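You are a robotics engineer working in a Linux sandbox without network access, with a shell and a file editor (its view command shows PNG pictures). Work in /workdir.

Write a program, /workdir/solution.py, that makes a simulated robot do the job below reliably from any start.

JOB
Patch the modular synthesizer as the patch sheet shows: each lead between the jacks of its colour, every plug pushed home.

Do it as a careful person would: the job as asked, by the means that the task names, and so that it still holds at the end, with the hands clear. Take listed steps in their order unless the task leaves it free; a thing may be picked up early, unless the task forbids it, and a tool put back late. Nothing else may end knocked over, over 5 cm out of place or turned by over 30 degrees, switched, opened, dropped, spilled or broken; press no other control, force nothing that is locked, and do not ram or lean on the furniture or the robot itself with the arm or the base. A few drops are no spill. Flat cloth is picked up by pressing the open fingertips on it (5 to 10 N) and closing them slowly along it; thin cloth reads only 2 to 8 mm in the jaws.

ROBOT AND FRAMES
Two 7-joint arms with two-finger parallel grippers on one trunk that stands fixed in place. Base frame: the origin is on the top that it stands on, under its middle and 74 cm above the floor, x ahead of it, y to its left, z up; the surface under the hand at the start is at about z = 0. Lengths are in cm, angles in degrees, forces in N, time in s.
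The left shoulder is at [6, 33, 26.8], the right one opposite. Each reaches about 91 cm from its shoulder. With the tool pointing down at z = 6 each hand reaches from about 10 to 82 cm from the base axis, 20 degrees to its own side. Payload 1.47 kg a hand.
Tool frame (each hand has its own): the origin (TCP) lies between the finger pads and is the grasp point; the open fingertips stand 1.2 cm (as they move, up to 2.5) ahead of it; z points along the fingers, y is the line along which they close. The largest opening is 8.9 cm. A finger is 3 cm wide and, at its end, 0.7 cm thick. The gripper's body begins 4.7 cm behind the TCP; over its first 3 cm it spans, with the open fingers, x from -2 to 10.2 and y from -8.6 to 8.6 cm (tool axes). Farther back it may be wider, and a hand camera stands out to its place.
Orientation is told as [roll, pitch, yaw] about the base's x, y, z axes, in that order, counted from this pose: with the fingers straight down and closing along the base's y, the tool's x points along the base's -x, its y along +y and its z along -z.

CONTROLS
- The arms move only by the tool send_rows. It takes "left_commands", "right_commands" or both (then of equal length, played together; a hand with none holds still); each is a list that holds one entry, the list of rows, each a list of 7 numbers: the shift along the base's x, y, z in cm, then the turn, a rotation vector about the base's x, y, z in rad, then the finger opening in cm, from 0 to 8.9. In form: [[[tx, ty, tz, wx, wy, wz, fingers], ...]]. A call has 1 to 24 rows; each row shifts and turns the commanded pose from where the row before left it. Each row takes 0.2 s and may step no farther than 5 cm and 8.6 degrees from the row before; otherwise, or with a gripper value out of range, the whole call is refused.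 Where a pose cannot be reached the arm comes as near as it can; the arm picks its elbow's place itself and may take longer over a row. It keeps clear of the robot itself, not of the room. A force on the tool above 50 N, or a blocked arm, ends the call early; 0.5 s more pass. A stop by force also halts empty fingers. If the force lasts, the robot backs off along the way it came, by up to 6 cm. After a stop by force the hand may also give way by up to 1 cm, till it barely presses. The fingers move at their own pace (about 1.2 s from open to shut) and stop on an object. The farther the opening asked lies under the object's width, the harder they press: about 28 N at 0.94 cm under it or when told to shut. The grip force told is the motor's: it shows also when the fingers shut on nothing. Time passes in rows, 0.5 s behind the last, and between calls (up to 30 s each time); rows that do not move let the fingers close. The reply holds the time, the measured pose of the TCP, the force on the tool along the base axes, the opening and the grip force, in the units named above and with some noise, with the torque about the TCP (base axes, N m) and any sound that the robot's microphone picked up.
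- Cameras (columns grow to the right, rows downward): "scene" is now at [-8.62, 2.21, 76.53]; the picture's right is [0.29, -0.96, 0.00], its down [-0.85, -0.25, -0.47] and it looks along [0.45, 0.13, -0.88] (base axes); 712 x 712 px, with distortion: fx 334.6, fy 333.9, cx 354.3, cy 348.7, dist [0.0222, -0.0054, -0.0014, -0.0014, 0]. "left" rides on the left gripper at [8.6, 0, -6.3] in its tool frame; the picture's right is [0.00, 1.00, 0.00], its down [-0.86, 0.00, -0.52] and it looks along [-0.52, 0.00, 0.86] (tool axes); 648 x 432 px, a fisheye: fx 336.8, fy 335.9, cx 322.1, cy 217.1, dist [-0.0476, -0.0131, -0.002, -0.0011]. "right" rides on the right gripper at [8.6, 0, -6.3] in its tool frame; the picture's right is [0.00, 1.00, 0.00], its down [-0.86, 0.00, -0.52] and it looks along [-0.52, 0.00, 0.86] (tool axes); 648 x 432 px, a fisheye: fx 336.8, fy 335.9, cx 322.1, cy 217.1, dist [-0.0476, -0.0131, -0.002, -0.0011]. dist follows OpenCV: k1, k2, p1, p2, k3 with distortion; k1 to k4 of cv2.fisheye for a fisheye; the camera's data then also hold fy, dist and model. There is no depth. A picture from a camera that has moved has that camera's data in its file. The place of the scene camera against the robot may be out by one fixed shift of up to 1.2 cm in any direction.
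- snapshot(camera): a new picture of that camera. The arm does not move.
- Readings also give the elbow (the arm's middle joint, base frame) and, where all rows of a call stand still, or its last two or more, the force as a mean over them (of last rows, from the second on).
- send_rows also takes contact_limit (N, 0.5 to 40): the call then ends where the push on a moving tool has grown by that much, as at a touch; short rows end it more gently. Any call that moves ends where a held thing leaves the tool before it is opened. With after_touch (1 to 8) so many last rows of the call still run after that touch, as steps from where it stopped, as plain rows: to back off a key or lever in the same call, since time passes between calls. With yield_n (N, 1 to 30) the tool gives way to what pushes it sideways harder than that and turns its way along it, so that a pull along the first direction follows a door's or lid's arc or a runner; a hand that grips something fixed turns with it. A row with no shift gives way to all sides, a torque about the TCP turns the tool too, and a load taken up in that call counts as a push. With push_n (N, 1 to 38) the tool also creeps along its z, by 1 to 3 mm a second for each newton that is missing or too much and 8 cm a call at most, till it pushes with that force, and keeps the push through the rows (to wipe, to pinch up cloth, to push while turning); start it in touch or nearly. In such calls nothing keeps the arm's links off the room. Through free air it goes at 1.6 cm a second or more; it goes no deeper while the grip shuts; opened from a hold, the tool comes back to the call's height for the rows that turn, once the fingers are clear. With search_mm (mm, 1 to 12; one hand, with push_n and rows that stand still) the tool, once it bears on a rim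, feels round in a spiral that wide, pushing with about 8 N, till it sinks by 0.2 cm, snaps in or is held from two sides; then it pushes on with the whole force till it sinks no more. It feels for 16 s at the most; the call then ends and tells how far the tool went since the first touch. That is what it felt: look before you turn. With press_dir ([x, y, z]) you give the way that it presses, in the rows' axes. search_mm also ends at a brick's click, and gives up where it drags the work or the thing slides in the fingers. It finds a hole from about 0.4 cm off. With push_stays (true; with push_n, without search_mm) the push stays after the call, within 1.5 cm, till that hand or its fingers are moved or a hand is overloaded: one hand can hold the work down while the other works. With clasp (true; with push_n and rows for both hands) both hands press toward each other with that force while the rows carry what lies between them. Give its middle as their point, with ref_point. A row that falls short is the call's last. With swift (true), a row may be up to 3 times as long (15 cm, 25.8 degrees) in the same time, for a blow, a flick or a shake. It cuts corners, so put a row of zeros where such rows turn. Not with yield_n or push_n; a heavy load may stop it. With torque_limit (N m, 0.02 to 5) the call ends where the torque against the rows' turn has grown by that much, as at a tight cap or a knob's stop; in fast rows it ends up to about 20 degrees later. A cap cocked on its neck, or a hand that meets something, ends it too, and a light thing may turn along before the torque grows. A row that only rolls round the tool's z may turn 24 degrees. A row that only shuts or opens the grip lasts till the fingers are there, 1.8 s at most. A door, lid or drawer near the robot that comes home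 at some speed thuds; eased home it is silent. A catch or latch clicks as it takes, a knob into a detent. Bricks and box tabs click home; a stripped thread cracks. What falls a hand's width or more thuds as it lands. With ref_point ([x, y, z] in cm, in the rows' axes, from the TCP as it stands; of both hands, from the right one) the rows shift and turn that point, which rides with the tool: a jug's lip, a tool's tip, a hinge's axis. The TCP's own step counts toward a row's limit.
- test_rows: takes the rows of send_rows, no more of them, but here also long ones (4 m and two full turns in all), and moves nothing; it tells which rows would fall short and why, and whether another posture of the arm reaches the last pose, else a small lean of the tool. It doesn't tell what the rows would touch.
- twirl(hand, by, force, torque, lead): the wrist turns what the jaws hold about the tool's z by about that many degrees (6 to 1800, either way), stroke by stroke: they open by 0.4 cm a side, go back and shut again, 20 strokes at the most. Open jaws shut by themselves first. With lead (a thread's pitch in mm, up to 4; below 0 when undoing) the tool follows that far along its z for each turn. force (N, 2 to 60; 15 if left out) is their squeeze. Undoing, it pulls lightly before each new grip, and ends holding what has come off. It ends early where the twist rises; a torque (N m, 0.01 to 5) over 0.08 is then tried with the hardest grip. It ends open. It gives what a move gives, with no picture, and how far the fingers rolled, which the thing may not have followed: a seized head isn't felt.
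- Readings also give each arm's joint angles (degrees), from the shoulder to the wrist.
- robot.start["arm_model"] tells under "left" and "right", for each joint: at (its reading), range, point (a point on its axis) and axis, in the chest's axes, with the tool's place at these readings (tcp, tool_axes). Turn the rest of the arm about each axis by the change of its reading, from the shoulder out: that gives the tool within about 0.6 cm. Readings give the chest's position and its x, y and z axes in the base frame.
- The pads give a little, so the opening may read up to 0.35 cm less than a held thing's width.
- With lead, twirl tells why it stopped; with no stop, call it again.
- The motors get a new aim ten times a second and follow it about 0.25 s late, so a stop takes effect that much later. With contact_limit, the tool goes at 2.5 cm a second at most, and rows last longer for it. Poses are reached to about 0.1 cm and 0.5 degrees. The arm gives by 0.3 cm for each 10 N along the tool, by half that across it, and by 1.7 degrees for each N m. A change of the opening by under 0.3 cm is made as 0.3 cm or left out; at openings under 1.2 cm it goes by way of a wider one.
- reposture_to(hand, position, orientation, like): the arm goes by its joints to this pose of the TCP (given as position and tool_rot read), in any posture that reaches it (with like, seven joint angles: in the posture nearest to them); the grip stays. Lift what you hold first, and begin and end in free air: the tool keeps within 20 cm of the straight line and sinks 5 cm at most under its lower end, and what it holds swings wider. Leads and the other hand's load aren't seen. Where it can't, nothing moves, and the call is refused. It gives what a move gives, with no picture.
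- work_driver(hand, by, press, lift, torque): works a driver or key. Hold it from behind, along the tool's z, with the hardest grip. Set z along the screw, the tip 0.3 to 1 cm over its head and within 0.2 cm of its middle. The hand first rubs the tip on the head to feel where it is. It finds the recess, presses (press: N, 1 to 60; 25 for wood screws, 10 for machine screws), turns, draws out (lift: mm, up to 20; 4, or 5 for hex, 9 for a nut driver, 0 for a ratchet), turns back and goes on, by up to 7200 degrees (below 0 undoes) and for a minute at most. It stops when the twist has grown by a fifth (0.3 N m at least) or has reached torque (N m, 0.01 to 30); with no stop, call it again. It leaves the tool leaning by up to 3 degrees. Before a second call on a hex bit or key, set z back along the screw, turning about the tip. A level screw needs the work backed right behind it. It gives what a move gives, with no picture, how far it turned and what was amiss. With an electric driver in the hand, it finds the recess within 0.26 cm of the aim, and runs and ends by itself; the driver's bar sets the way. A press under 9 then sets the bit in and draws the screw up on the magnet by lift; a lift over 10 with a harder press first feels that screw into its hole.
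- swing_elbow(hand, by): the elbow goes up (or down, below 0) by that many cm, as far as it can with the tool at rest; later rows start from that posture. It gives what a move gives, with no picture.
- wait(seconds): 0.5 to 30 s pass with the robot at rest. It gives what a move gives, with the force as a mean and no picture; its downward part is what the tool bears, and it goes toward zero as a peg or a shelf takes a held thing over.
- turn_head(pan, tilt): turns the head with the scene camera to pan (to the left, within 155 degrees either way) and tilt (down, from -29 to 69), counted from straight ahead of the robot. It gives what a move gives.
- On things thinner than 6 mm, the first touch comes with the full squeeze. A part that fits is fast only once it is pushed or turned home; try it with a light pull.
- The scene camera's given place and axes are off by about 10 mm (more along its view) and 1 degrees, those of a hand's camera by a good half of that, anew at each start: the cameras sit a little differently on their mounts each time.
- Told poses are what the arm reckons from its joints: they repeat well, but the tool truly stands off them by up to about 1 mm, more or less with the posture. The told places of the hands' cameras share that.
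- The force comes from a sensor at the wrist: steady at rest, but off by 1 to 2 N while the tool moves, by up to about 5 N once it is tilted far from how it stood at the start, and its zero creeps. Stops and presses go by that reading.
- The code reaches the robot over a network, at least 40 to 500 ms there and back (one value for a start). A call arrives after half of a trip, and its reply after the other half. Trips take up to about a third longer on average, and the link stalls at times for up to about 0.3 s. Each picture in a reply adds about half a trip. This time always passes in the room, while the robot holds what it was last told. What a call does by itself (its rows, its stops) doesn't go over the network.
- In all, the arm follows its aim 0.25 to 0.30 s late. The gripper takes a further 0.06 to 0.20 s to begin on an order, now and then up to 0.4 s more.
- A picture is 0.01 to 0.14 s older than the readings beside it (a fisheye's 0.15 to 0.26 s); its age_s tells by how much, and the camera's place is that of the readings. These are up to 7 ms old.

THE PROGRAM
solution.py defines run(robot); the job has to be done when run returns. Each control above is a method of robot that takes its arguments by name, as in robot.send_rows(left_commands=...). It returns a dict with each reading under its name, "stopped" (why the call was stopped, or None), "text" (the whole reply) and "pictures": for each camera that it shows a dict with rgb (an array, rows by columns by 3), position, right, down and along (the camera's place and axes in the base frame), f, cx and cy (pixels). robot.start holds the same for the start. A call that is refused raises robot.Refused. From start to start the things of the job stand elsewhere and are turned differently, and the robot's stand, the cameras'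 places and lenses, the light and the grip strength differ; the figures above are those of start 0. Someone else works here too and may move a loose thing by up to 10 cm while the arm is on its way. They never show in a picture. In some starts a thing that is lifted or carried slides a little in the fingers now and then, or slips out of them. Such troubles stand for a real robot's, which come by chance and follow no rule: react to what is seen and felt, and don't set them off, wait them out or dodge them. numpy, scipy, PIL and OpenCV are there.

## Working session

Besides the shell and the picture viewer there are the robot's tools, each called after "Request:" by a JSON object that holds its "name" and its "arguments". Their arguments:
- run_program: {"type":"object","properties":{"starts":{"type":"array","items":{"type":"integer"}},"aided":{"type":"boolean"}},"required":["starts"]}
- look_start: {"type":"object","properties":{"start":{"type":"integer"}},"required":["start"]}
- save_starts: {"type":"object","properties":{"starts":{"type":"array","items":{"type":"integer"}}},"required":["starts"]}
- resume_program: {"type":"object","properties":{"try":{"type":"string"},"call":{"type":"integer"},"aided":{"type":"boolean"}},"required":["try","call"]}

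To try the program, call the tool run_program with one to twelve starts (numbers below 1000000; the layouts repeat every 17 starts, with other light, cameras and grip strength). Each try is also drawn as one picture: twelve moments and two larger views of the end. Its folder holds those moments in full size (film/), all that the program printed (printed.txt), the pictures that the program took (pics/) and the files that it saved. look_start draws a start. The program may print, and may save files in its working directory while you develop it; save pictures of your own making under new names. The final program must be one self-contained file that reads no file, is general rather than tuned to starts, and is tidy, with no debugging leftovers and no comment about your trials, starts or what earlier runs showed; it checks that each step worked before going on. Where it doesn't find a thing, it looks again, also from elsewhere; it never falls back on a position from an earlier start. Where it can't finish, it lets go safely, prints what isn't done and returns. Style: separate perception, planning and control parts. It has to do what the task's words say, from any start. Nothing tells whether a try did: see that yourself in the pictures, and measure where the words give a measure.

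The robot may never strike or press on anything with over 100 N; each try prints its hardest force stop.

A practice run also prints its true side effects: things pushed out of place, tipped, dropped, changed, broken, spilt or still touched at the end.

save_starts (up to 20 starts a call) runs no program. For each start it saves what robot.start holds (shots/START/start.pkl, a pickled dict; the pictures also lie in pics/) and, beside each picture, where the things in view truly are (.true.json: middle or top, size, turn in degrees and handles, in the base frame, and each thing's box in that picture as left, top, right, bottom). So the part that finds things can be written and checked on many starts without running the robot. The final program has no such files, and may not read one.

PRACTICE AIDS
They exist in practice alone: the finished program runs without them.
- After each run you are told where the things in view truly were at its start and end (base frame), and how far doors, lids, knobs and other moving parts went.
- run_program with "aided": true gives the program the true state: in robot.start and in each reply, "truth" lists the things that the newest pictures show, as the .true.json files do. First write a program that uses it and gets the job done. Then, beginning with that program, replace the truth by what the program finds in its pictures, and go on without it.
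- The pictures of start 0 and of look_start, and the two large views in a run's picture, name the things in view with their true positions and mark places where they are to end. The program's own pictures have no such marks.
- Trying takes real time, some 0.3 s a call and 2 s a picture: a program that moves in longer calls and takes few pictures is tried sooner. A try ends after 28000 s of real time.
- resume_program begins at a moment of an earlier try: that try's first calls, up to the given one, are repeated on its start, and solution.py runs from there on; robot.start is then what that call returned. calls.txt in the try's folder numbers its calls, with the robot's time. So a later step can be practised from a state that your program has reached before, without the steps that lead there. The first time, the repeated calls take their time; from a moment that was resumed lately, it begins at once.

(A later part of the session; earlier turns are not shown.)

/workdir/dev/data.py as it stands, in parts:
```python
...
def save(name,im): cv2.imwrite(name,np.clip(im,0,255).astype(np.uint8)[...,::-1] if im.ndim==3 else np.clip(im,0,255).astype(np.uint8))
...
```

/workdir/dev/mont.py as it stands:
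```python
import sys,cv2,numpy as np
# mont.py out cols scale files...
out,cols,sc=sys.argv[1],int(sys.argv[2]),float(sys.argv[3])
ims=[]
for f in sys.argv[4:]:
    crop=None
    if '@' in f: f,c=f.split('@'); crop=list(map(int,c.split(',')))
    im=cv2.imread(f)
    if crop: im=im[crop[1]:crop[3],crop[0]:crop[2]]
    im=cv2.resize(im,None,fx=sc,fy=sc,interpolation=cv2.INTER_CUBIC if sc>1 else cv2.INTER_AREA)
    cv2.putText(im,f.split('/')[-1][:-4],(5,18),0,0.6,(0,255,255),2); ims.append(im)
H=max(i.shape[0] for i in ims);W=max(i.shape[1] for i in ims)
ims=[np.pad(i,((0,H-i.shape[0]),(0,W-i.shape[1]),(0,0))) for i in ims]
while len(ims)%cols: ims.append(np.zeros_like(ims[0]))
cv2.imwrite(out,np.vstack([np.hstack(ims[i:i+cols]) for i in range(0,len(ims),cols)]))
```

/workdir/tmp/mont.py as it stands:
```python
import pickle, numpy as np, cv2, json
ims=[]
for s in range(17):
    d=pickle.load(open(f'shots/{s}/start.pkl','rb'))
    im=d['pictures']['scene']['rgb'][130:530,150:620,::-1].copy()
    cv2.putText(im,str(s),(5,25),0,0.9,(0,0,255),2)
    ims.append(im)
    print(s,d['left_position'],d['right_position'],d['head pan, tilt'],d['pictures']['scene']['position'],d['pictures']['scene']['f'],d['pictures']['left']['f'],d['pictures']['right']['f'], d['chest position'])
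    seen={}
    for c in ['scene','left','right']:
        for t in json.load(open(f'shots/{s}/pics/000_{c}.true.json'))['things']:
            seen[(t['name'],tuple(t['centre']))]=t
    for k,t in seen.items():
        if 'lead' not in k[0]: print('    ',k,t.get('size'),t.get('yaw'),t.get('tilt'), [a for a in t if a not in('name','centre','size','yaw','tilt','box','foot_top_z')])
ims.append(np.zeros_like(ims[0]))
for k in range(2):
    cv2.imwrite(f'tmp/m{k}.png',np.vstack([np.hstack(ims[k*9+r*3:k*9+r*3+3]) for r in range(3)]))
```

Request:
{"name": "run_program", "arguments": {"starts": [1700,3402,5104,6805,8507,10209,11910,13612,15313,17015,204001,850006], "aided": false}}

```text
start 1700: the program ran to its end; ended at 619 s after 327 calls; force stops 0; side effects: none; picture: runs/045_start1700/film.png
truly, at the start (base frame, cm): red patch lead middle [30.4, 55.4, 0.8]; red plug middle [20.7, 57.5, 1.1], turned -90.0 degrees; red plug middle [20.7, 53.5, 1.1], turned -90.0 degrees; yellow patch lead middle [30.4, 47.5, 0.8]; yellow plug middle [20.7, 49.5, 1.1], turned -90.0 degrees; yellow plug middle [20.7, 45.5, 1.1], turned -90.0 degrees; green patch lead middle [29.2, -3.7, 0.8]; green plug middle [19.4, -1.9, 1.1], turned -89.0 degrees; green plug middle [19.5, -5.9, 1.1], turned -89.0 degrees; blue patch lead middle [29.3, -11.7, 0.8]; blue plug middle [19.6, -9.9, 1.1], turned -89.0 degrees; blue plug middle [19.7, -13.9, 1.1], turned -89.0 degrees; purple patch lead middle [29.5, -19.6, 0.8]; purple plug middle [19.8, -17.9, 1.1], turned -89.0 degrees; purple plug middle [19.9, -21.9, 1.1], turned -89.0 degrees; wide lead tray middle [27.0, -11.7, 0.5], turned -89.0 degrees
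truly, at the end (base frame, cm): red patch lead middle [25.2, 33.3, 11.8]; red plug middle [22.1, 25.2, 6.4], turned -29.0 degrees; red plug middle [25.7, 36.4, 6.5], turned 106.0 degrees; yellow patch lead middle [20.7, 27.6, 10.0]; yellow plug middle [21.8, 36.3, 6.4], turned 105.0 degrees; yellow plug middle [26.3, 19.7, 6.4], turned -66.0 degrees; green patch lead middle [21.2, 20.6, 9.7]; green plug middle [26.1, 25.3, 6.4], turned -99.0 degrees; green plug middle [26.4, 14.2, 6.4], turned 78.0 degrees; blue patch lead middle [20.7, 13.3, 7.0]; blue plug middle [26.6, 8.7, 6.4], turned 76.0 degrees; blue plug middle [22.3, 19.6, 6.5], turned -175.0 degrees; purple patch lead middle [19.2, 11.1, 6.4]; purple plug middle [22.6, 8.5, 6.4], turned 77.0 degrees; purple plug middle [22.4, 14.1, 6.5], turned -175.0 degrees; teal t-shirt middle [32.3, 73.2, 4.8], its own corners (two of the hem, then the upper outer ends) [[33.1, 63.8, 0.7], [30.4, 74.2, 0.6], [45.2, 65.1, 1.6], [26.3, 66.3, 0.5]], the middle of its top edge [35.5, 84.2, 0.9], 12% lying open

start 3402: the program ran to its end; ended at 653 s after 366 calls; force stops 0; side effects: none; picture: runs/045_start3402/film.png
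truly, at the start (base frame, cm): red patch lead middle [25.4, 65.5, 0.8]; red plug middle [15.6, 67.5, 1.1], turned -90.0 degrees; red plug middle [15.6, 63.5, 1.1], turned -90.0 degrees; yellow patch lead middle [25.4, 57.5, 0.8]; yellow plug middle [15.6, 59.5, 1.1], turned -90.0 degrees; yellow plug middle [15.6, 55.5, 1.1], turned -90.0 degrees; green patch lead middle [22.5, 6.6, 0.8]; green plug middle [12.7, 8.2, 1.1], turned -87.0 degrees; green plug middle [12.9, 4.2, 1.1], turned -87.0 degrees; blue patch lead middle [22.9, -1.4, 0.8]; blue plug middle [13.1, 0.2, 1.1], turned -87.0 degrees; blue plug middle [13.3, -3.8, 1.1], turned -87.0 degrees; purple patch lead middle [23.3, -9.3, 0.8]; purple plug middle [13.5, -7.8, 1.1], turned -87.0 degrees; purple plug middle [13.6, -11.8, 1.1], turned -87.0 degrees; orange polishing cloth middle [26.1, -28.4, 1.7], its own corners [[19.7, -22.3, 0.1], [17.1, -29.9, 0.6], [34.2, -30.6, 0.1], [30.6, -19.4, 0.1]], 26% lying open
truly, at the end (base frame, cm): red patch lead middle [14.0, 42.7, 8.0]; red plug middle [16.3, 36.0, 6.4], turned -26.0 degrees; red plug middle [20.1, 47.2, 6.5], turned 106.0 degrees; yellow patch lead middle [16.1, 39.2, 7.5]; yellow plug middle [16.1, 47.1, 6.4], turned 106.0 degrees; yellow plug middle [20.4, 30.5, 6.4], turned -95.0 degrees; green patch lead middle [21.3, 29.1, 13.1]; green plug middle [20.3, 36.1, 6.4], turned -107.0 degrees; green plug middle [20.5, 25.0, 6.4], turned 78.0 degrees; blue patch lead middle [15.4, 23.3, 8.4]; blue plug middle [20.6, 19.4, 6.4], turned 78.0 degrees; blue plug middle [16.4, 30.5, 6.4], turned -176.0 degrees; purple patch lead middle [14.2, 21.6, 7.4]; purple plug middle [16.6, 19.4, 6.4], turned 78.0 degrees; purple plug middle [16.5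, 24.9, 6.5], turned -177.0 degrees; teal t-shirt middle [27.2, 83.2, 4.8], its own corners (two of the hem, then the upper outer ends) [[28.1, 73.8, 0.7], [25.3, 84.2, 0.6], [40.2, 75.1, 1.6], [21.3, 76.3, 0.5]], the middle of its top edge [30.5, 94.2, 0.9], 12% lying open
Mishap: stopped in row 8 (left hand): the force on the tool changed by as much as was asked; the commanded pose now lies on the row's line, as far along as the tool got

start 5104: the program ran to its end; ended at 654 s after 349 calls; force stops 0; side effects: none; picture: runs/045_start5104/film.png
truly, at the start (base frame, cm): red patch lead middle [25.4, 55.5, 0.8]; red plug middle [15.7, 57.5, 1.1], turned -90.0 degrees; red plug middle [15.7, 53.5, 1.1], turned -90.0 degrees; yellow patch lead middle [25.4, 47.5, 0.8]; yellow plug middle [15.7, 49.5, 1.1], turned -90.0 degrees; yellow plug middle [15.7, 45.5, 1.1], turned -90.0 degrees; green patch lead middle [24.9, -3.3, 0.8]; green plug middle [15.1, -1.6, 1.1], turned -88.0 degrees; green plug middle [15.2, -5.6, 1.1], turned -88.0 degrees; blue patch lead middle [25.1, -11.3, 0.8]; blue plug middle [15.4, -9.6, 1.1], turned -88.0 degrees; blue plug middle [15.5, -13.6, 1.1], turned -88.0 degrees; purple patch lead middle [25.4, -19.3, 0.8]; purple plug middle [15.6, -17.6, 1.1], turned -88.0 degrees; purple plug middle [15.7, -21.6, 1.1], turned -88.0 degrees; teal t-shirt middle [27.3, 73.2, 4.8], its own corners (two of the hem, then the upper outer ends) [[28.1, 63.8, 0.7], [25.4, 74.2, 0.6], [40.2, 65.1, 1.6], [21.3, 66.3, 0.5]], the middle of its top edge [30.5, 84.2, 0.9], 12% lying open
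truly, at the end (base frame, cm): red patch lead middle [24.2, 31.6, 12.1]; red plug middle [17.9, 25.5, 6.4], turned -17.0 degrees; red plug middle [22.6, 36.3, 6.5], turned 107.0 degrees; yellow patch lead middle [21.0, 26.3, 10.9]; yellow plug middle [18.6, 36.6, 6.5], turned 105.0 degrees; yellow plug middle [21.5, 19.7, 6.4], turned -80.0 degrees; green patch lead middle [16.6, 20.7, 9.3]; green plug middle [21.9, 25.3, 6.4], turned -108.0 degrees; green plug middle [21.1, 14.2, 6.4], turned 76.0 degrees; blue patch lead middle [15.3, 13.7, 7.1]; blue plug middle [20.7, 8.7, 6.4], turned 76.0 degrees; blue plug middle [17.5, 20.0, 6.4], turned -174.0 degrees; purple patch lead middle [13.6, 11.6, 6.4]; purple plug middle [16.8, 8.9, 6.4], turned 78.0 degrees; purple plug middle [17.1, 14.5, 6.4], turned -175.0 degrees; teal t-shirt middle [27.3, 73.2, 4.8], its own corners (two of the hem, then the upper outer ends) [[28.1, 63.8, 0.7], [25.4, 74.2, 0.6], [40.2, 65.1, 1.6], [21.3, 66.3, 0.5]], the middle of its top edge [30.5, 84.2, 0.9], 12% lying open

start 6805: the program ran to its end; ended at 652 s after 350 calls; force stops 0; side effects: none; picture: runs/045_start6805/film.png
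truly, at the start (base frame, cm): red patch lead middle [25.4, 60.5, 0.8]; red plug middle [15.6, 62.5, 1.1], turned -90.0 degrees; red plug middle [15.6, 58.5, 1.1], turned -90.0 degrees; yellow patch lead middle [25.4, 52.5, 0.8]; yellow plug middle [15.6, 54.5, 1.1], turned -90.0 degrees; yellow plug middle [15.6, 50.5, 1.1], turned -90.0 degrees; green patch lead middle [25.4, 1.5, 0.8]; green plug middle [15.6, 3.5, 1.1], turned -90.0 degrees; green plug middle [15.6, -0.5, 1.1], turned -90.0 degrees; blue patch lead middle [25.4, -6.5, 0.8]; blue plug middle [15.6, -4.5, 1.1], turned -90.0 degrees; blue plug middle [15.6, -8.5, 1.1], turned -90.0 degrees; purple patch lead middle [25.4, -14.5, 0.8]; purple plug middle [15.6, -12.5, 1.1], turned -90.0 degrees; purple plug middle [15.6, -16.5, 1.1], turned -90.0 degrees; teal t-shirt middle [27.2, 78.2, 4.8], its own corners (two of the hem, then the upper outer ends) [[28.1, 68.8, 0.7], [25.3, 79.2, 0.6], [40.2, 70.1, 1.6], [21.3, 71.3, 0.5]], the middle of its top edge [30.5, 89.2, 0.9], 12% lying open
truly, at the end (base frame, cm): red patch lead middle [22.7, 37.8, 12.5]; red plug middle [18.4, 29.4, 6.4], turned -32.0 degrees; red plug middle [21.8, 40.7, 6.5], turned 107.0 degrees; yellow patch lead middle [21.2, 30.1, 11.2]; yellow plug middle [17.8, 40.5, 6.5], turned 107.0 degrees; yellow plug middle [22.6, 24.1, 6.4], turned -96.0 degrees; green patch lead middle [17.7, 24.6, 9.3]; green plug middle [22.4, 29.6, 6.5], turned -108.0 degrees; green plug middle [22.9, 18.6, 6.4], turned 76.0 degrees; blue patch lead middle [17.8, 19.0, 8.5]; blue plug middle [23.2, 13.0, 6.4], turned 73.0 degrees; blue plug middle [18.7, 23.9, 6.4], turned -175.0 degrees; purple patch lead middle [15.5, 15.1, 6.5]; purple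 plug middle [19.2, 12.8, 6.4], turned 100.0 degrees; purple plug middle [18.9, 18.3, 6.5], turned -176.0 degrees; teal t-shirt middle [27.2, 78.2, 4.8], its own corners (two of the hem, then the upper outer ends) [[28.1, 68.8, 0.7], [25.3, 79.2, 0.6], [40.2, 70.1, 1.6], [21.3, 71.3, 0.5]], the middle of its top edge [30.5, 89.2, 0.9], 12% lying open

start 8507: the program ran to its end; ended at 611 s after 338 calls; force stops 0; side effects: none; picture: runs/045_start8507/film.png
truly, at the start (base frame, cm): red patch lead middle [29.6, 60.7, 0.8]; red plug middle [19.8, 62.5, 1.1], turned -89.0 degrees; red plug middle [19.9, 58.5, 1.1], turned -89.0 degrees; yellow patch lead middle [29.7, 52.7, 0.8]; yellow plug middle [20.0, 54.5, 1.1], turned -89.0 degrees; yellow plug middle [20.1, 50.5, 1.1], turned -89.0 degrees; green patch lead middle [30.4, 1.5, 0.8]; green plug middle [20.7, 3.5, 1.1], turned -90.0 degrees; green plug middle [20.6, -0.5, 1.1], turned -90.0 degrees; blue patch lead middle [30.4, -6.5, 0.8]; blue plug middle [20.6, -4.5, 1.1], turned -90.0 degrees; blue plug middle [20.6, -8.5, 1.1], turned -90.0 degrees; purple patch lead middle [30.4, -14.5, 0.8]; purple plug middle [20.6, -12.5, 1.1], turned -90.0 degrees; purple plug middle [20.6, -16.5, 1.1], turned -90.0 degrees; teal t-shirt middle [32.3, 78.2, 4.8], its own corners (two of the hem, then the upper outer ends) [[33.1, 68.8, 0.7], [30.4, 79.2, 0.6], [45.2, 70.1, 1.6], [26.3, 71.3, 0.5]], the middle of its top edge [35.5, 89.2, 0.9], 12% lying open
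truly, at the end (base frame, cm): red patch lead middle [24.5, 37.7, 12.5]; red plug middle [20.8, 29.8, 6.4], turned -28.0 degrees; red plug middle [24.5, 41.0, 6.5], turned 106.0 degrees; yellow patch lead middle [19.1, 32.1, 9.8]; yellow plug middle [20.5, 40.9, 6.4], turned 105.0 degrees; yellow plug middle [25.0, 24.3, 6.4], turned -98.0 degrees; green patch lead middle [20.0, 25.2, 9.9]; green plug middle [24.8, 29.9, 6.4], turned -98.0 degrees; green plug middle [25.1, 18.8, 6.4], turned 76.0 degrees; blue patch lead middle [19.5, 17.9, 7.0]; blue plug middle [25.3, 13.2, 6.4], turned 76.0 degrees; blue plug middle [21.0, 24.2, 6.5], turned -173.0 degrees; purple patch lead middle [18.0, 15.7, 6.3]; purple plug middle [21.3, 13.1, 6.4], turned 67.0 degrees; purple plug middle [21.1, 18.7, 6.4], turned -174.0 degrees; teal t-shirt middle [32.3, 78.2, 4.8], its own corners (two of the hem, then the upper outer ends) [[33.1, 68.8, 0.7], [30.4, 79.2, 0.6], [45.2, 70.1, 1.6], [26.3, 71.3, 0.5]], the middle of its top edge [35.5, 89.2, 0.9], 12% lying open

start 10209: the program ran to its end; ended at 523 s after 311 calls; force stops 0; side effects: none; picture: runs/045_start10209/film.png
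truly, at the start (base frame, cm): red patch lead middle [35.4, 60.5, 0.8]; red plug middle [25.6, 62.5, 1.1], turned -90.0 degrees; red plug middle [25.6, 58.5, 1.1], turned -90.0 degrees; yellow patch lead middle [35.4, 52.5, 0.8]; yellow plug middle [25.6, 54.5, 1.1], turned -90.0 degrees; yellow plug middle [25.6, 50.5, 1.1], turned -90.0 degrees; green patch lead middle [35.5, -0.9, 0.8]; green plug middle [26.1, 2.4, 1.1], turned -98.0 degrees; green plug middle [25.5, -1.5, 1.1], turned -98.0 degrees; blue patch lead middle [34.3, -8.8, 0.8]; blue plug middle [25.0, -5.5, 1.1], turned -98.0 degrees; blue plug middle [24.4, -9.4, 1.1], turned -98.0 degrees; purple patch lead middle [33.2, -16.7, 0.8]; purple plug middle [23.9, -13.4, 1.1], turned -98.0 degrees; purple plug middle [23.3, -17.4, 1.1], turned -98.0 degrees; wide lead tray middle [32.0, -8.5, 0.5], turned -98.0 degrees
truly, at the end (base frame, cm): red patch lead middle [26.0, 36.5, 8.6]; red plug middle [27.8, 29.6, 6.4], turned -26.0 degrees; red plug middle [33.0, 40.2, 6.5], turned 106.0 degrees; yellow patch lead middle [26.3, 31.6, 8.3]; yellow plug middle [29.1, 40.7, 6.4], turned 106.0 degrees; yellow plug middle [31.2, 23.7, 6.4], turned -96.0 degrees; green patch lead middle [26.3, 24.6, 8.9]; green plug middle [31.8, 29.2, 6.4], turned -106.0 degrees; green plug middle [30.6, 18.2, 6.4], turned 76.0 degrees; blue patch lead middle [24.8, 17.8, 7.2]; blue plug middle [29.9, 12.6, 6.5], turned 74.0 degrees; blue plug middle [27.2, 24.1, 6.5], turned -174.0 degrees; purple patch lead middle [23.0, 15.8, 6.4]; purple plug middle [26.0, 13.1, 6.4], turned 76.0 degrees; purple plug middle [26.6, 18.6, 6.4], turned -174.0 degrees; teal t-shirt middle [37.2, 78.2, 4.8], its own corners (two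 of the hem, then the upper outer ends) [[38.1, 68.8, 0.7], [35.3, 79.2, 0.6], [50.2, 70.1, 1.6], [31.3, 71.3, 0.5]], the middle of its top edge [40.5, 89.2, 0.9], 12% lying open

start 11910: the program ran to its end; ended at 548 s after 314 calls; force stops 0; side effects: none; picture: runs/045_start11910/film.png
truly, at the start (base frame, cm): red patch lead middle [35.4, 65.4, 0.8]; red plug middle [25.7, 67.5, 1.1], turned -90.0 degrees; red plug middle [25.7, 63.5, 1.1], turned -90.0 degrees; yellow patch lead middle [35.4, 57.5, 0.8]; yellow plug middle [25.7, 59.5, 1.1], turned -90.0 degrees; yellow plug middle [25.7, 55.5, 1.1], turned -90.0 degrees; green patch lead middle [35.4, 6.5, 0.8]; green plug middle [25.7, 8.5, 1.1], turned -90.0 degrees; green plug middle [25.7, 4.5, 1.1], turned -90.0 degrees; blue patch lead middle [35.4, -1.5, 0.8]; blue plug middle [25.6, 0.5, 1.1], turned -90.0 degrees; blue plug middle [25.6, -3.5, 1.1], turned -90.0 degrees; purple patch lead middle [35.4, -9.5, 0.8]; purple plug middle [25.6, -7.5, 1.1], turned -90.0 degrees; purple plug middle [25.6, -11.5, 1.1], turned -90.0 degrees; wide lead tray middle [33.0, -1.5, 0.5], turned -90.0 degrees
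truly, at the end (base frame, cm): red patch lead middle [23.9, 40.2, 8.5]; red plug middle [26.5, 33.4, 6.4], turned -40.0 degrees; red plug middle [30.2, 44.6, 6.5], turned 105.0 degrees; yellow patch lead middle [24.7, 35.2, 8.3]; yellow plug middle [26.2, 44.5, 6.4], turned 105.0 degrees; yellow plug middle [30.6, 27.9, 6.4], turned -95.0 degrees; green patch lead middle [25.6, 28.4, 8.9]; green plug middle [30.4, 33.5, 6.4], turned -101.0 degrees; green plug middle [30.7, 22.4, 6.4], turned 76.0 degrees; blue patch lead middle [25.0, 21.4, 7.2]; blue plug middle [30.8, 16.8, 6.5], turned 76.0 degrees; blue plug middle [26.6, 27.8, 6.5], turned -174.0 degrees; purple patch lead middle [23.4, 19.3, 6.4]; purple plug middle [26.8, 16.7, 6.4], turned 77.0 degrees; purple plug middle [26.7, 22.3, 6.5], turned -174.0 degrees; orange polishing cloth middle [36.1, -28.5, 1.7], its own corners [[29.6, -22.3, 0.1], [27.1, -29.9, 0.6], [44.2, -30.6, 0.1], [40.6, -19.4, 0.1]], 26% lying open

start 13612: the program ran to its end; ended at 687 s after 348 calls; force stops 0; side effects: none; picture: runs/045_start13612/film.png
truly, at the start (base frame, cm): red patch lead middle [30.4, 55.4, 0.8]; red plug middle [20.7, 57.5, 1.1], turned -90.0 degrees; red plug middle [20.7, 53.5, 1.1], turned -90.0 degrees; yellow patch lead middle [30.4, 47.5, 0.8]; yellow plug middle [20.7, 49.5, 1.1], turned -90.0 degrees; yellow plug middle [20.7, 45.5, 1.1], turned -90.0 degrees; green patch lead middle [31.0, -5.0, 0.8]; green plug middle [21.4, -2.2, 1.1], turned -95.0 degrees; green plug middle [21.1, -6.2, 1.1], turned -95.0 degrees; blue patch lead middle [30.2, -13.0, 0.8]; blue plug middle [20.7, -10.2, 1.1], turned -95.0 degrees; blue plug middle [20.4, -14.2, 1.1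], turned -95.0 degrees; purple patch lead middle [29.6, -20.9, 0.8]; purple plug middle [20.0, -18.1, 1.1], turned -95.0 degrees; purple plug middle [19.7, -22.1, 1.1], turned -95.0 degrees; teal t-shirt middle [32.3, 73.2, 4.8], its own corners (two of the hem, then the upper outer ends) [[33.1, 63.8, 0.7], [30.4, 74.2, 0.6], [45.2, 65.1, 1.6], [26.3, 66.3, 0.5]], the middle of its top edge [35.5, 84.2, 0.9], 12% lying open
truly, at the end (base frame, cm): red patch lead middle [26.2, 33.5, 12.4]; red plug middle [22.1, 25.9, 6.4], turned -29.0 degrees; red plug middle [26.2, 36.9, 6.4], turned 114.0 degrees; yellow patch lead middle [20.3, 27.7, 8.9]; yellow plug middle [22.3, 37.0, 6.4], turned 110.0 degrees; yellow plug middle [26.1, 20.3, 6.4], turned -67.0 degrees; green patch lead middle [21.1, 20.9, 9.2]; green plug middle [26.1, 25.8, 6.4], turned -109.0 degrees; green plug middle [26.0, 14.7, 6.4], turned 79.0 degrees; blue patch lead middle [20.2, 13.9, 7.1]; blue plug middle [25.9, 9.2, 6.4], turned 76.0 degrees; blue plug middle [22.1, 20.3, 6.4], turned -174.0 degrees; purple patch lead middle [18.6, 11.8, 6.4]; purple plug middle [21.9, 9.2, 6.4], turned 77.0 degrees; purple plug middle [22.0, 14.8, 6.5], turned -175.0 degrees; teal t-shirt middle [32.3, 73.2, 4.8], its own corners (two of the hem, then the upper outer ends) [[33.1, 63.8, 0.7], [30.4, 74.2, 0.6], [45.2, 65.1, 1.6], [26.3, 66.3, 0.5]], the middle of its top edge [35.5, 84.2, 0.9], 12% lying open

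start 15313: the program ran to its end; ended at 730 s after 357 calls; force stops 0; side effects: none; picture: runs/045_start15313/film.png
truly, at the start (base frame, cm): red patch lead middle [25.4, 60.5, 0.8]; red plug middle [15.6, 62.5, 1.1], turned -90.0 degrees; red plug middle [15.6, 58.5, 1.1], turned -90.0 degrees; yellow patch lead middle [25.4, 52.5, 0.8]; yellow plug middle [15.6, 54.5, 1.1], turned -90.0 degrees; yellow plug middle [15.6, 50.5, 1.1], turned -90.0 degrees; green patch lead middle [25.4, 1.5, 0.8]; green plug middle [15.6, 3.5, 1.1], turned -90.0 degrees; green plug middle [15.6, -0.5, 1.1], turned -90.0 degrees; blue patch lead middle [25.4, -6.5, 0.8]; blue plug middle [15.6, -4.5, 1.1], turned -90.0 degrees; blue plug middle [15.6, -8.5, 1.1], turned -90.0 degrees; purple patch lead middle [25.4, -14.5, 0.8]; purple plug middle [15.6, -12.5, 1.1], turned -90.0 degrees; purple plug middle [15.6, -16.5, 1.1], turned -90.0 degrees; teal t-shirt middle [27.2, 78.2, 4.8], its own corners (two of the hem, then the upper outer ends) [[28.1, 68.8, 0.7], [25.3, 79.2, 0.6], [40.2, 70.1, 1.6], [21.3, 71.3, 0.5]], the middle of its top edge [30.5, 89.2, 0.9], 12% lying open
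truly, at the end (base frame, cm): red patch lead middle [22.3, 37.2, 13.1]; red plug middle [17.4, 30.2, 6.4], turned -26.0 degrees; red plug middle [21.1, 41.5, 6.4], turned 111.0 degrees; yellow patch lead middle [17.7, 32.9, 8.5]; yellow plug middle [17.1, 41.3, 6.4], turned 107.0 degrees; yellow plug middle [21.6, 24.8, 6.4], turned -97.0 degrees; green patch lead middle [23.6, 23.4, 13.0]; green plug middle [21.4, 30.4, 6.4], turned -114.0 degrees; green plug middle [21.8, 19.3, 6.4], turned 76.0 degrees; blue patch lead middle [16.4, 19.5, 8.9]; blue plug middle [22.0, 13.7, 6.4], turned 73.0 degrees; blue plug middle [17.6, 24.7, 6.4], turned -175.0 degrees; purple patch lead middle [14.5, 16.1, 6.4]; purple plug middle [18.0, 13.6, 6.4], turned 77.0 degrees; purple plug middle [17.8, 19.1, 6.4], turned -175.0 degrees; teal t-shirt middle [27.2, 78.2, 4.8], its own corners (two of the hem, then the upper outer ends) [[28.1, 68.8, 0.7], [25.3, 79.2, 0.6], [40.2, 70.1, 1.6], [21.3, 71.3, 0.5]], the middle of its top edge [30.5, 89.2, 0.9], 12% lying open

start 17015: the program ran to its end; ended at 576 s after 320 calls; force stops 0; side effects: none; picture: runs/045_start17015/film.png
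truly, at the start (base frame, cm): red patch lead middle [30.4, 60.4, 0.8]; red plug middle [20.7, 62.5, 1.1], turned -90.0 degrees; red plug middle [20.7, 58.5, 1.1], turned -90.0 degrees; yellow patch lead middle [30.4, 52.5, 0.8]; yellow plug middle [20.7, 54.5, 1.1], turned -90.0 degrees; yellow plug middle [20.7, 50.5, 1.1], turned -90.0 degrees; green patch lead middle [30.7, -1.1, 0.8]; green plug middle [21.3, 2.4, 1.1], turned -99.0 degrees; green plug middle [20.7, -1.5, 1.1], turned -99.0 degrees; blue patch lead middle [29.4, -9.0, 0.8]; blue plug middle [20.1, -5.5, 1.1], turned -99.0 degrees; blue plug middle [19.5, -9.4, 1.1], turned -99.0 degrees; purple patch lead middle [28.1, -16.9, 0.8]; purple plug middle [18.8, -13.4, 1.1], turned -99.0 degrees; purple plug middle [18.2, -17.3, 1.1], turned -99.0 degrees; patch sheet middle [57.1, 20.0, 13.3], turned -87.0 degrees
truly, at the end (base frame, cm): red patch lead middle [20.3, 36.3, 8.6]; red plug middle [22.7, 29.5, 6.4], turned -30.0 degrees; red plug middle [27.1, 40.5, 6.4], turned 105.0 degrees; yellow patch lead middle [21.0, 31.4, 8.3]; yellow plug middle [23.1, 40.6, 6.4], turned 114.0 degrees; yellow plug middle [26.5, 23.9, 6.4], turned -96.0 degrees; green patch lead middle [21.5, 24.5, 9.0]; green plug middle [26.6, 29.4, 6.5], turned -107.0 degrees; green plug middle [26.3, 18.3, 6.4], turned 77.0 degrees; blue patch lead middle [20.5, 17.6, 7.1]; blue plug middle [26.1, 12.8, 6.4], turned 77.0 degrees; blue plug middle [22.5, 24.0, 6.4], turned -176.0 degrees; purple patch lead middle [18.8, 15.4, 6.4]; purple plug middle [22.1, 12.9, 6.5], turned 77.0 degrees; purple plug middle [22.3, 18.4, 6.4], turned -175.0 degrees; teal t-shirt middle [32.3, 78.2, 4.8], its own corners (two of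 the hem, then the upper outer ends) [[33.1, 68.8, 0.7], [30.4, 79.2, 0.6], [45.2, 70.1, 1.6], [26.3, 71.3, 0.5]], the middle of its top edge [35.5, 89.2, 0.9], 12% lying open

start 204001: the program ran to its end; ended at 669 s after 334 calls; force stops 0; side effects: none; picture: runs/045_start204001/film.png
truly, at the start (base frame, cm): red patch lead middle [26.5, 65.7, 0.8]; red plug middle [16.7, 67.4, 1.1], turned -88.0 degrees; red plug middle [16.8, 63.4, 1.1], turned -88.0 degrees; yellow patch lead middle [26.8, 57.8, 0.8]; yellow plug middle [17.0, 59.4, 1.1], turned -88.0 degrees; yellow plug middle [17.1, 55.4, 1.1], turned -88.0 degrees; green patch lead middle [24.5, 6.0, 0.8]; green plug middle [14.6, 7.5, 1.1], turned -87.0 degrees; green plug middle [14.8, 3.5, 1.1], turned -87.0 degrees; blue patch lead middle [24.8, -1.9, 0.8]; blue plug middle [15.0, -0.5, 1.1], turned -87.0 degrees; blue plug middle [15.3, -4.5, 1.1], turned -87.0 degrees; purple patch lead middle [25.3, -9.9, 0.8]; purple plug middle [15.5, -8.5, 1.1], turned -87.0 degrees; purple plug middle [15.7, -12.4, 1.1], turned -87.0 degrees; teal t-shirt middle [27.3, 83.2, 4.8], its own corners (two of the hem, then the upper outer ends) [[28.1, 73.8, 0.7], [25.4, 84.2, 0.6], [40.2, 75.1, 1.6], [21.3, 76.3, 0.5]], the middle of its top edge [30.5, 94.2, 0.9], 12% lying open
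truly, at the end (base frame, cm): red patch lead middle [15.6, 42.4, 7.9]; red plug middle [17.5, 35.7, 6.4], turned -27.0 degrees; red plug middle [22.1, 46.5, 6.4], turned 104.0 degrees; yellow patch lead middle [17.5, 38.8, 7.5]; yellow plug middle [18.1, 46.8, 6.5], turned 109.0 degrees; yellow plug middle [21.2, 29.9, 6.4], turned -96.0 degrees; green patch lead middle [21.6, 27.7, 12.8]; green plug middle [21.5, 35.5, 6.5], turned -101.0 degrees; green plug middle [20.9, 24.4, 6.4], turned 77.0 degrees; blue patch lead middle [14.9, 23.8, 7.4]; blue plug middle [20.6, 18.8, 6.4], turned 78.0 degrees; blue plug middle [17.2, 30.1, 6.5], turned -176.0 degrees; purple patch lead middle [13.2, 21.3, 6.7]; purple plug middle [16.6, 19.0, 6.5], turned 85.0 degrees; purple plug middle [16.9, 24.6, 6.4], turned -174.0 degrees; teal t-shirt middle [27.3, 83.2, 4.8], its own corners (two of the hem, then the upper outer ends) [[28.1, 73.8, 0.7], [25.4, 84.2, 0.6], [40.2, 75.1, 1.6], [21.3, 76.3, 0.5]], the middle of its top edge [30.5, 94.2, 0.9], 12% lying open

start 850006: the program ran to its end; ended at 645 s after 359 calls; force stops 0; side effects: none; picture: runs/045_start850006/film.png
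truly, at the start (base frame, cm): red patch lead middle [27.0, 65.7, 0.8]; red plug middle [17.2, 67.4, 1.1], turned -88.0 degrees; red plug middle [17.3, 63.4, 1.1], turned -88.0 degrees; yellow patch lead middle [27.3, 57.8, 0.8]; yellow plug middle [17.5, 59.4, 1.1], turned -88.0 degrees; yellow plug middle [17.6, 55.4, 1.1], turned -88.0 degrees; green patch lead middle [25.4, 6.5, 0.8]; green plug middle [15.7, 8.5, 1.1], turned -90.0 degrees; green plug middle [15.7, 4.5, 1.1], turned -90.0 degrees; blue patch lead middle [25.4, -1.5, 0.8]; blue plug middle [15.6, 0.5, 1.1], turned -90.0 degrees; blue plug middle [15.6, -3.5, 1.1], turned -90.0 degrees; purple patch lead middle [25.4, -9.5, 0.8]; purple plug middle [15.6, -7.5, 1.1], turned -90.0 degrees; purple plug middle [15.6, -11.5, 1.1], turned -90.0 degrees; teal t-shirt middle [27.3, 83.2, 4.8], its own corners (two of the hem, then the upper outer ends) [[28.1, 73.8, 0.7], [25.4, 84.2, 0.6], [40.2, 75.1, 1.6], [21.3, 76.3, 0.5]], the middle of its top edge [30.5, 94.2, 0.9], 12% lying open
truly, at the end (base frame, cm): red patch lead middle [21.5, 40.3, 12.8]; red plug middle [16.9, 33.3, 6.4], turned -30.0 degrees; red plug middle [20.7, 44.5, 6.4], turned 104.0 degrees; yellow patch lead middle [17.5, 36.5, 9.6]; yellow plug middle [16.7, 44.4, 6.5], turned 105.0 degrees; yellow plug middle [21.1, 27.8, 6.4], turned -96.0 degrees; green patch lead middle [23.4, 26.1, 13.0]; green plug middle [20.9, 33.4, 6.4], turned -107.0 degrees; green plug middle [21.2, 22.3, 6.5], turned 77.0 degrees; blue patch lead middle [15.4, 21.3, 7.2]; blue plug middle [21.3, 16.8, 6.4], turned 77.0 degrees; blue plug middle [17.0, 27.8, 6.4], turned -176.0 degrees; purple patch lead middle [13.9, 19.2, 6.4]; purple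 plug middle [17.3, 16.7, 6.4], turned 77.0 degrees; purple plug middle [17.2, 22.2, 6.5], turned -176.0 degrees; teal t-shirt middle [27.3, 83.2, 4.8], its own corners (two of the hem, then the upper outer ends) [[28.1, 73.8, 0.7], [25.4, 84.2, 0.6], [40.2, 75.1, 1.6], [21.3, 76.3, 0.5]], the middle of its top edge [30.5, 94.2, 0.9], 12% lying open
```

```bash
cd /workdir; cp solution.py tmp/solution_045.py; rm -rf tmp/src_045; cp -r src tmp/src_045; for d in runs/045_*; do echo "$d: $(cat $d/printed.txt | tr '\n' '|' | cut -c1-300)"; done; ls runs/045_start3402 runs/045_start3402/film; grep -n -i "slid\|slip\|thud\|moved" runs/045_*/calls.txt | head
```

```text
runs/045_start10209: 
runs/045_start11910: 
runs/045_start13612: 
runs/045_start15313: 
runs/045_start1700: 
runs/045_start17015: 
runs/045_start204001: 
runs/045_start3402: Mishap: stopped in row 8 (left hand): the force on the tool changed by as much as was asked; the commanded pose now lies on the row's line, as far along as the tool got|
runs/045_start5104: 
runs/045_start6805: 
runs/045_start850006: 
runs/045_start8507: 
runs/045_start3402:
calls.txt
film
film.png
pics
printed.txt
solution.py

runs/045_start3402/film:
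00_0s.png
01_39s.png
02_68s.png
03_98s.png
04_130s.png
05_165s.png
06_221s.png
07_274s.png
08_342s.png
09_432s.png
10_533s.png
11_653s.png
```

View /workdir/runs/045_start3402/film.png

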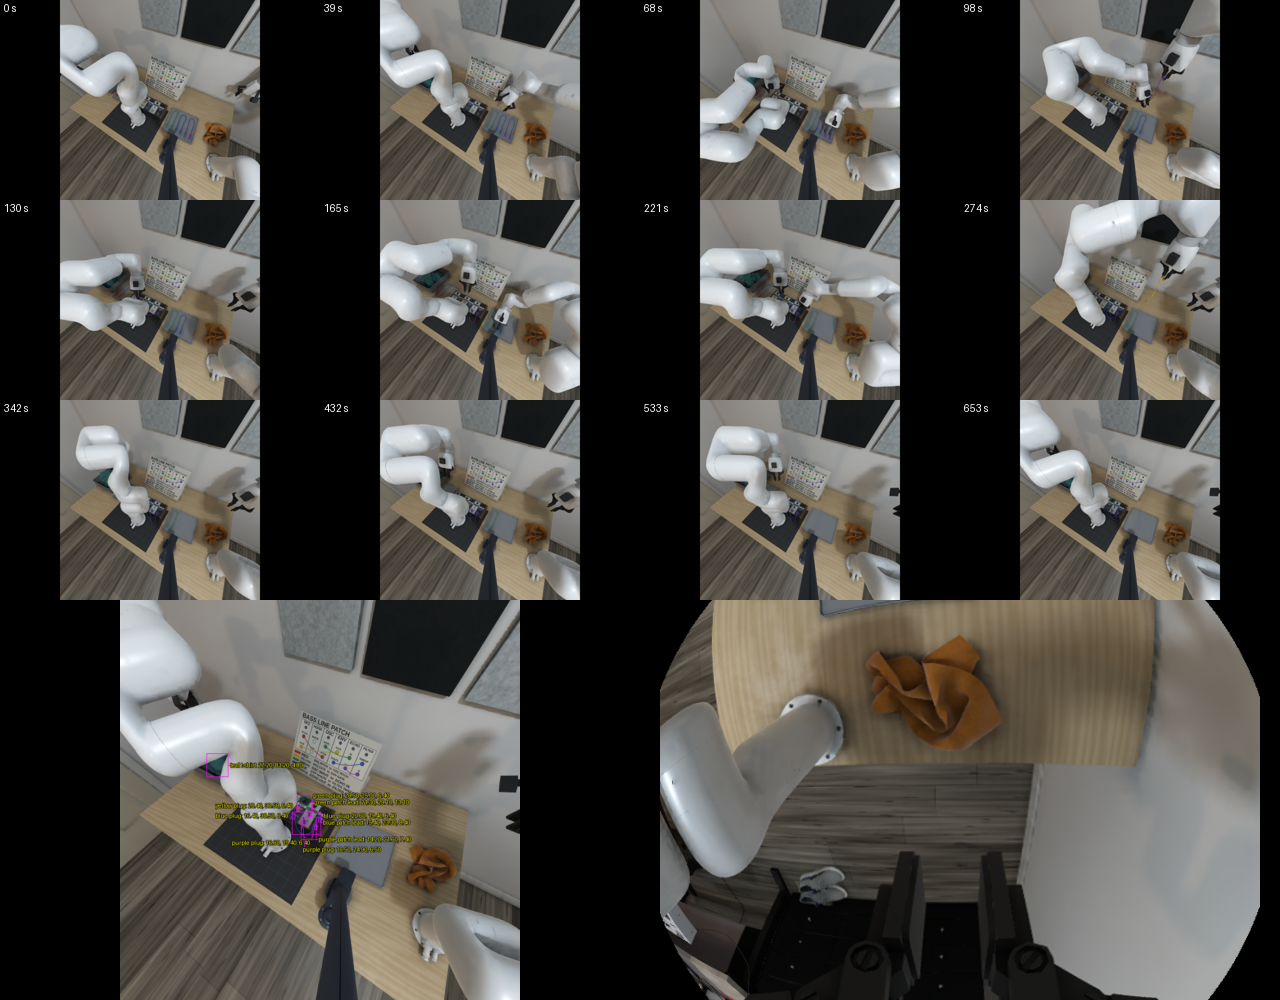

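```bash
cd /workdir; files=""; for s in 1700 3402 5104 6805 8507 10209 11910 13612 15313 17015 204001 850006; do files="$files $(ls runs/045_start$s/pics/*left.png | tail -3 | head -1)"; done; echo $files; python dev/mont.py tmp/final045.png 3 0.75 $files; grep -n "contact_limit\|stopped" runs/045_start3402/calls.txt | tail -8 | cut -c1-220; tail -45 runs/045_start3402/calls.txt | cut -c1-160
```

```text
runs/045_start1700/pics/363_left.png runs/045_start3402/pics/402_left.png runs/045_start5104/pics/387_left.png runs/045_start6805/pics/388_left.png runs/045_start8507/pics/375_left.png runs/045_start10209/pics/345_left.png runs/045_start11910/pics/348_left.png runs/045_start13612/pics/386_left.png runs/045_start15313/pics/397_left.png runs/045_start17015/pics/356_left.png runs/045_start204001/pics/373_left.png runs/045_start850006/pics/396_left.png
322 532.2 s reposture_to
323 533.2 s wait
324 533.3 s snapshot
325 535.0 s reposture_to
326 536.1 s wait
327 536.1 s snapshot
328 553.0 s test_rows
329 554.8 s send_rows
330 556.6 s send_rows
331 558.2 s send_rows
332 565.2 s send_rows
333 567.0 s send_rows
334 573.0 s send_rows
335 575.6 s reposture_to
336 576.6 s wait
337 576.7 s snapshot
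338 578.3 s reposture_to
339 579.4 s wait
340 579.4 s snapshot
341 581.4 s reposture_to
342 582.5 s wait
343 582.5 s snapshot
344 584.2 s reposture_to
345 585.3 s wait
346 585.3 s snapshot
347 601.7 s test_rows
348 603.9 s send_rows
349 606.3 s send_rows
350 607.9 s send_rows
351 610.6 s send_rows
352 613.0 s send_rows
353 619.9 s send_rows
354 623.8 s reposture_to
355 624.8 s wait
356 624.9 s snapshot
357 626.5 s reposture_to
358 627.6 s wait
359 627.6 s snapshot
360 629.6 s reposture_to
361 630.9 s wait
362 630.9 s snapshot
363 632.7 s reposture_to
364 633.7 s wait
365 633.8 s snapshot
366 653.2 s reposture_to
```

View /workdir/tmp/final045.png

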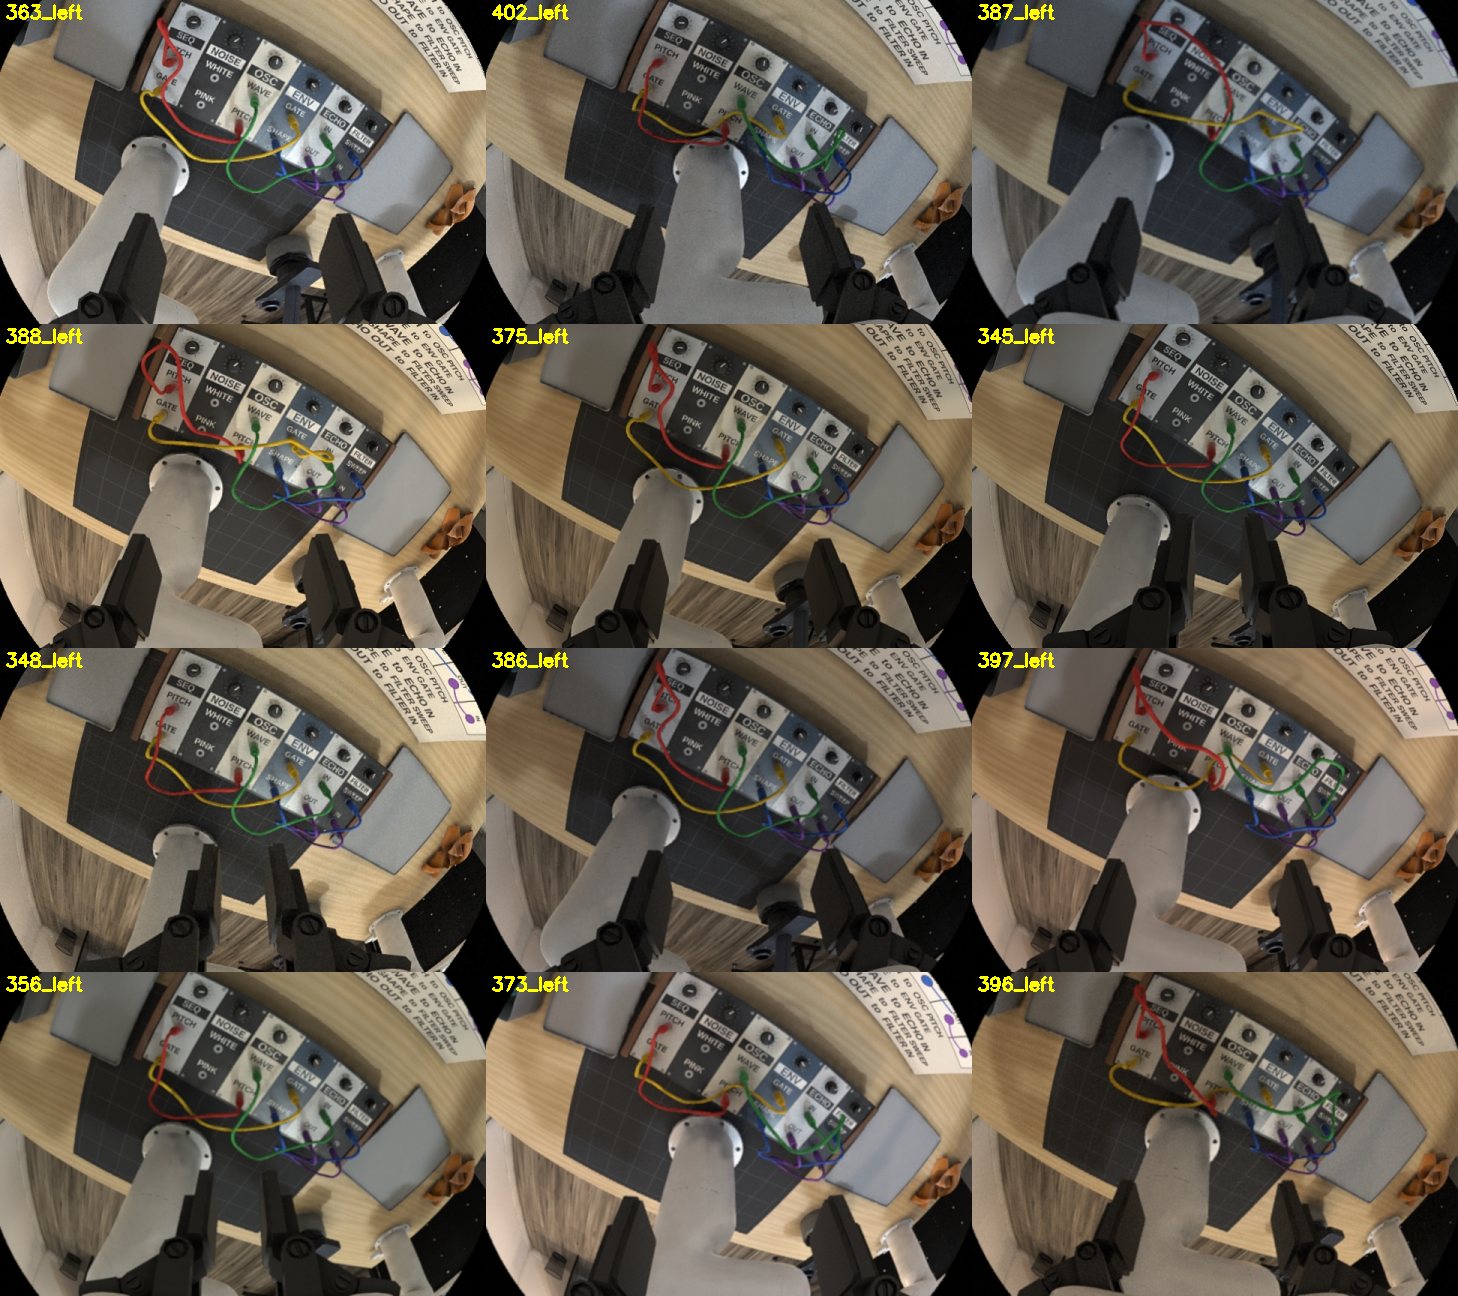

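```bash
cd /workdir; ls runs/045_start1700/pics/*.png | head -8; python - <<'E'
from PIL import Image
import glob
fs=sorted(glob.glob('runs/045_start1700/pics/*right.png'))
print(fs[:4])
im=Image.open(fs[2]); im.resize((im.width*2,im.height*2),Image.LANCZOS).save('tmp/sheet045.png')
E
```

```text
runs/045_start1700/pics/000_left.png
runs/045_start1700/pics/000_right.png
runs/045_start1700/pics/000_scene.png
runs/045_start1700/pics/004_right.png
runs/045_start1700/pics/008_right.png
runs/045_start1700/pics/011_right.png
runs/045_start1700/pics/013_right.png
runs/045_start1700/pics/016_right.png
['runs/045_start1700/pics/000_right.png', 'runs/045_start1700/pics/004_right.png', 'runs/045_start1700/pics/008_right.png', 'runs/045_start1700/pics/011_right.png']
```

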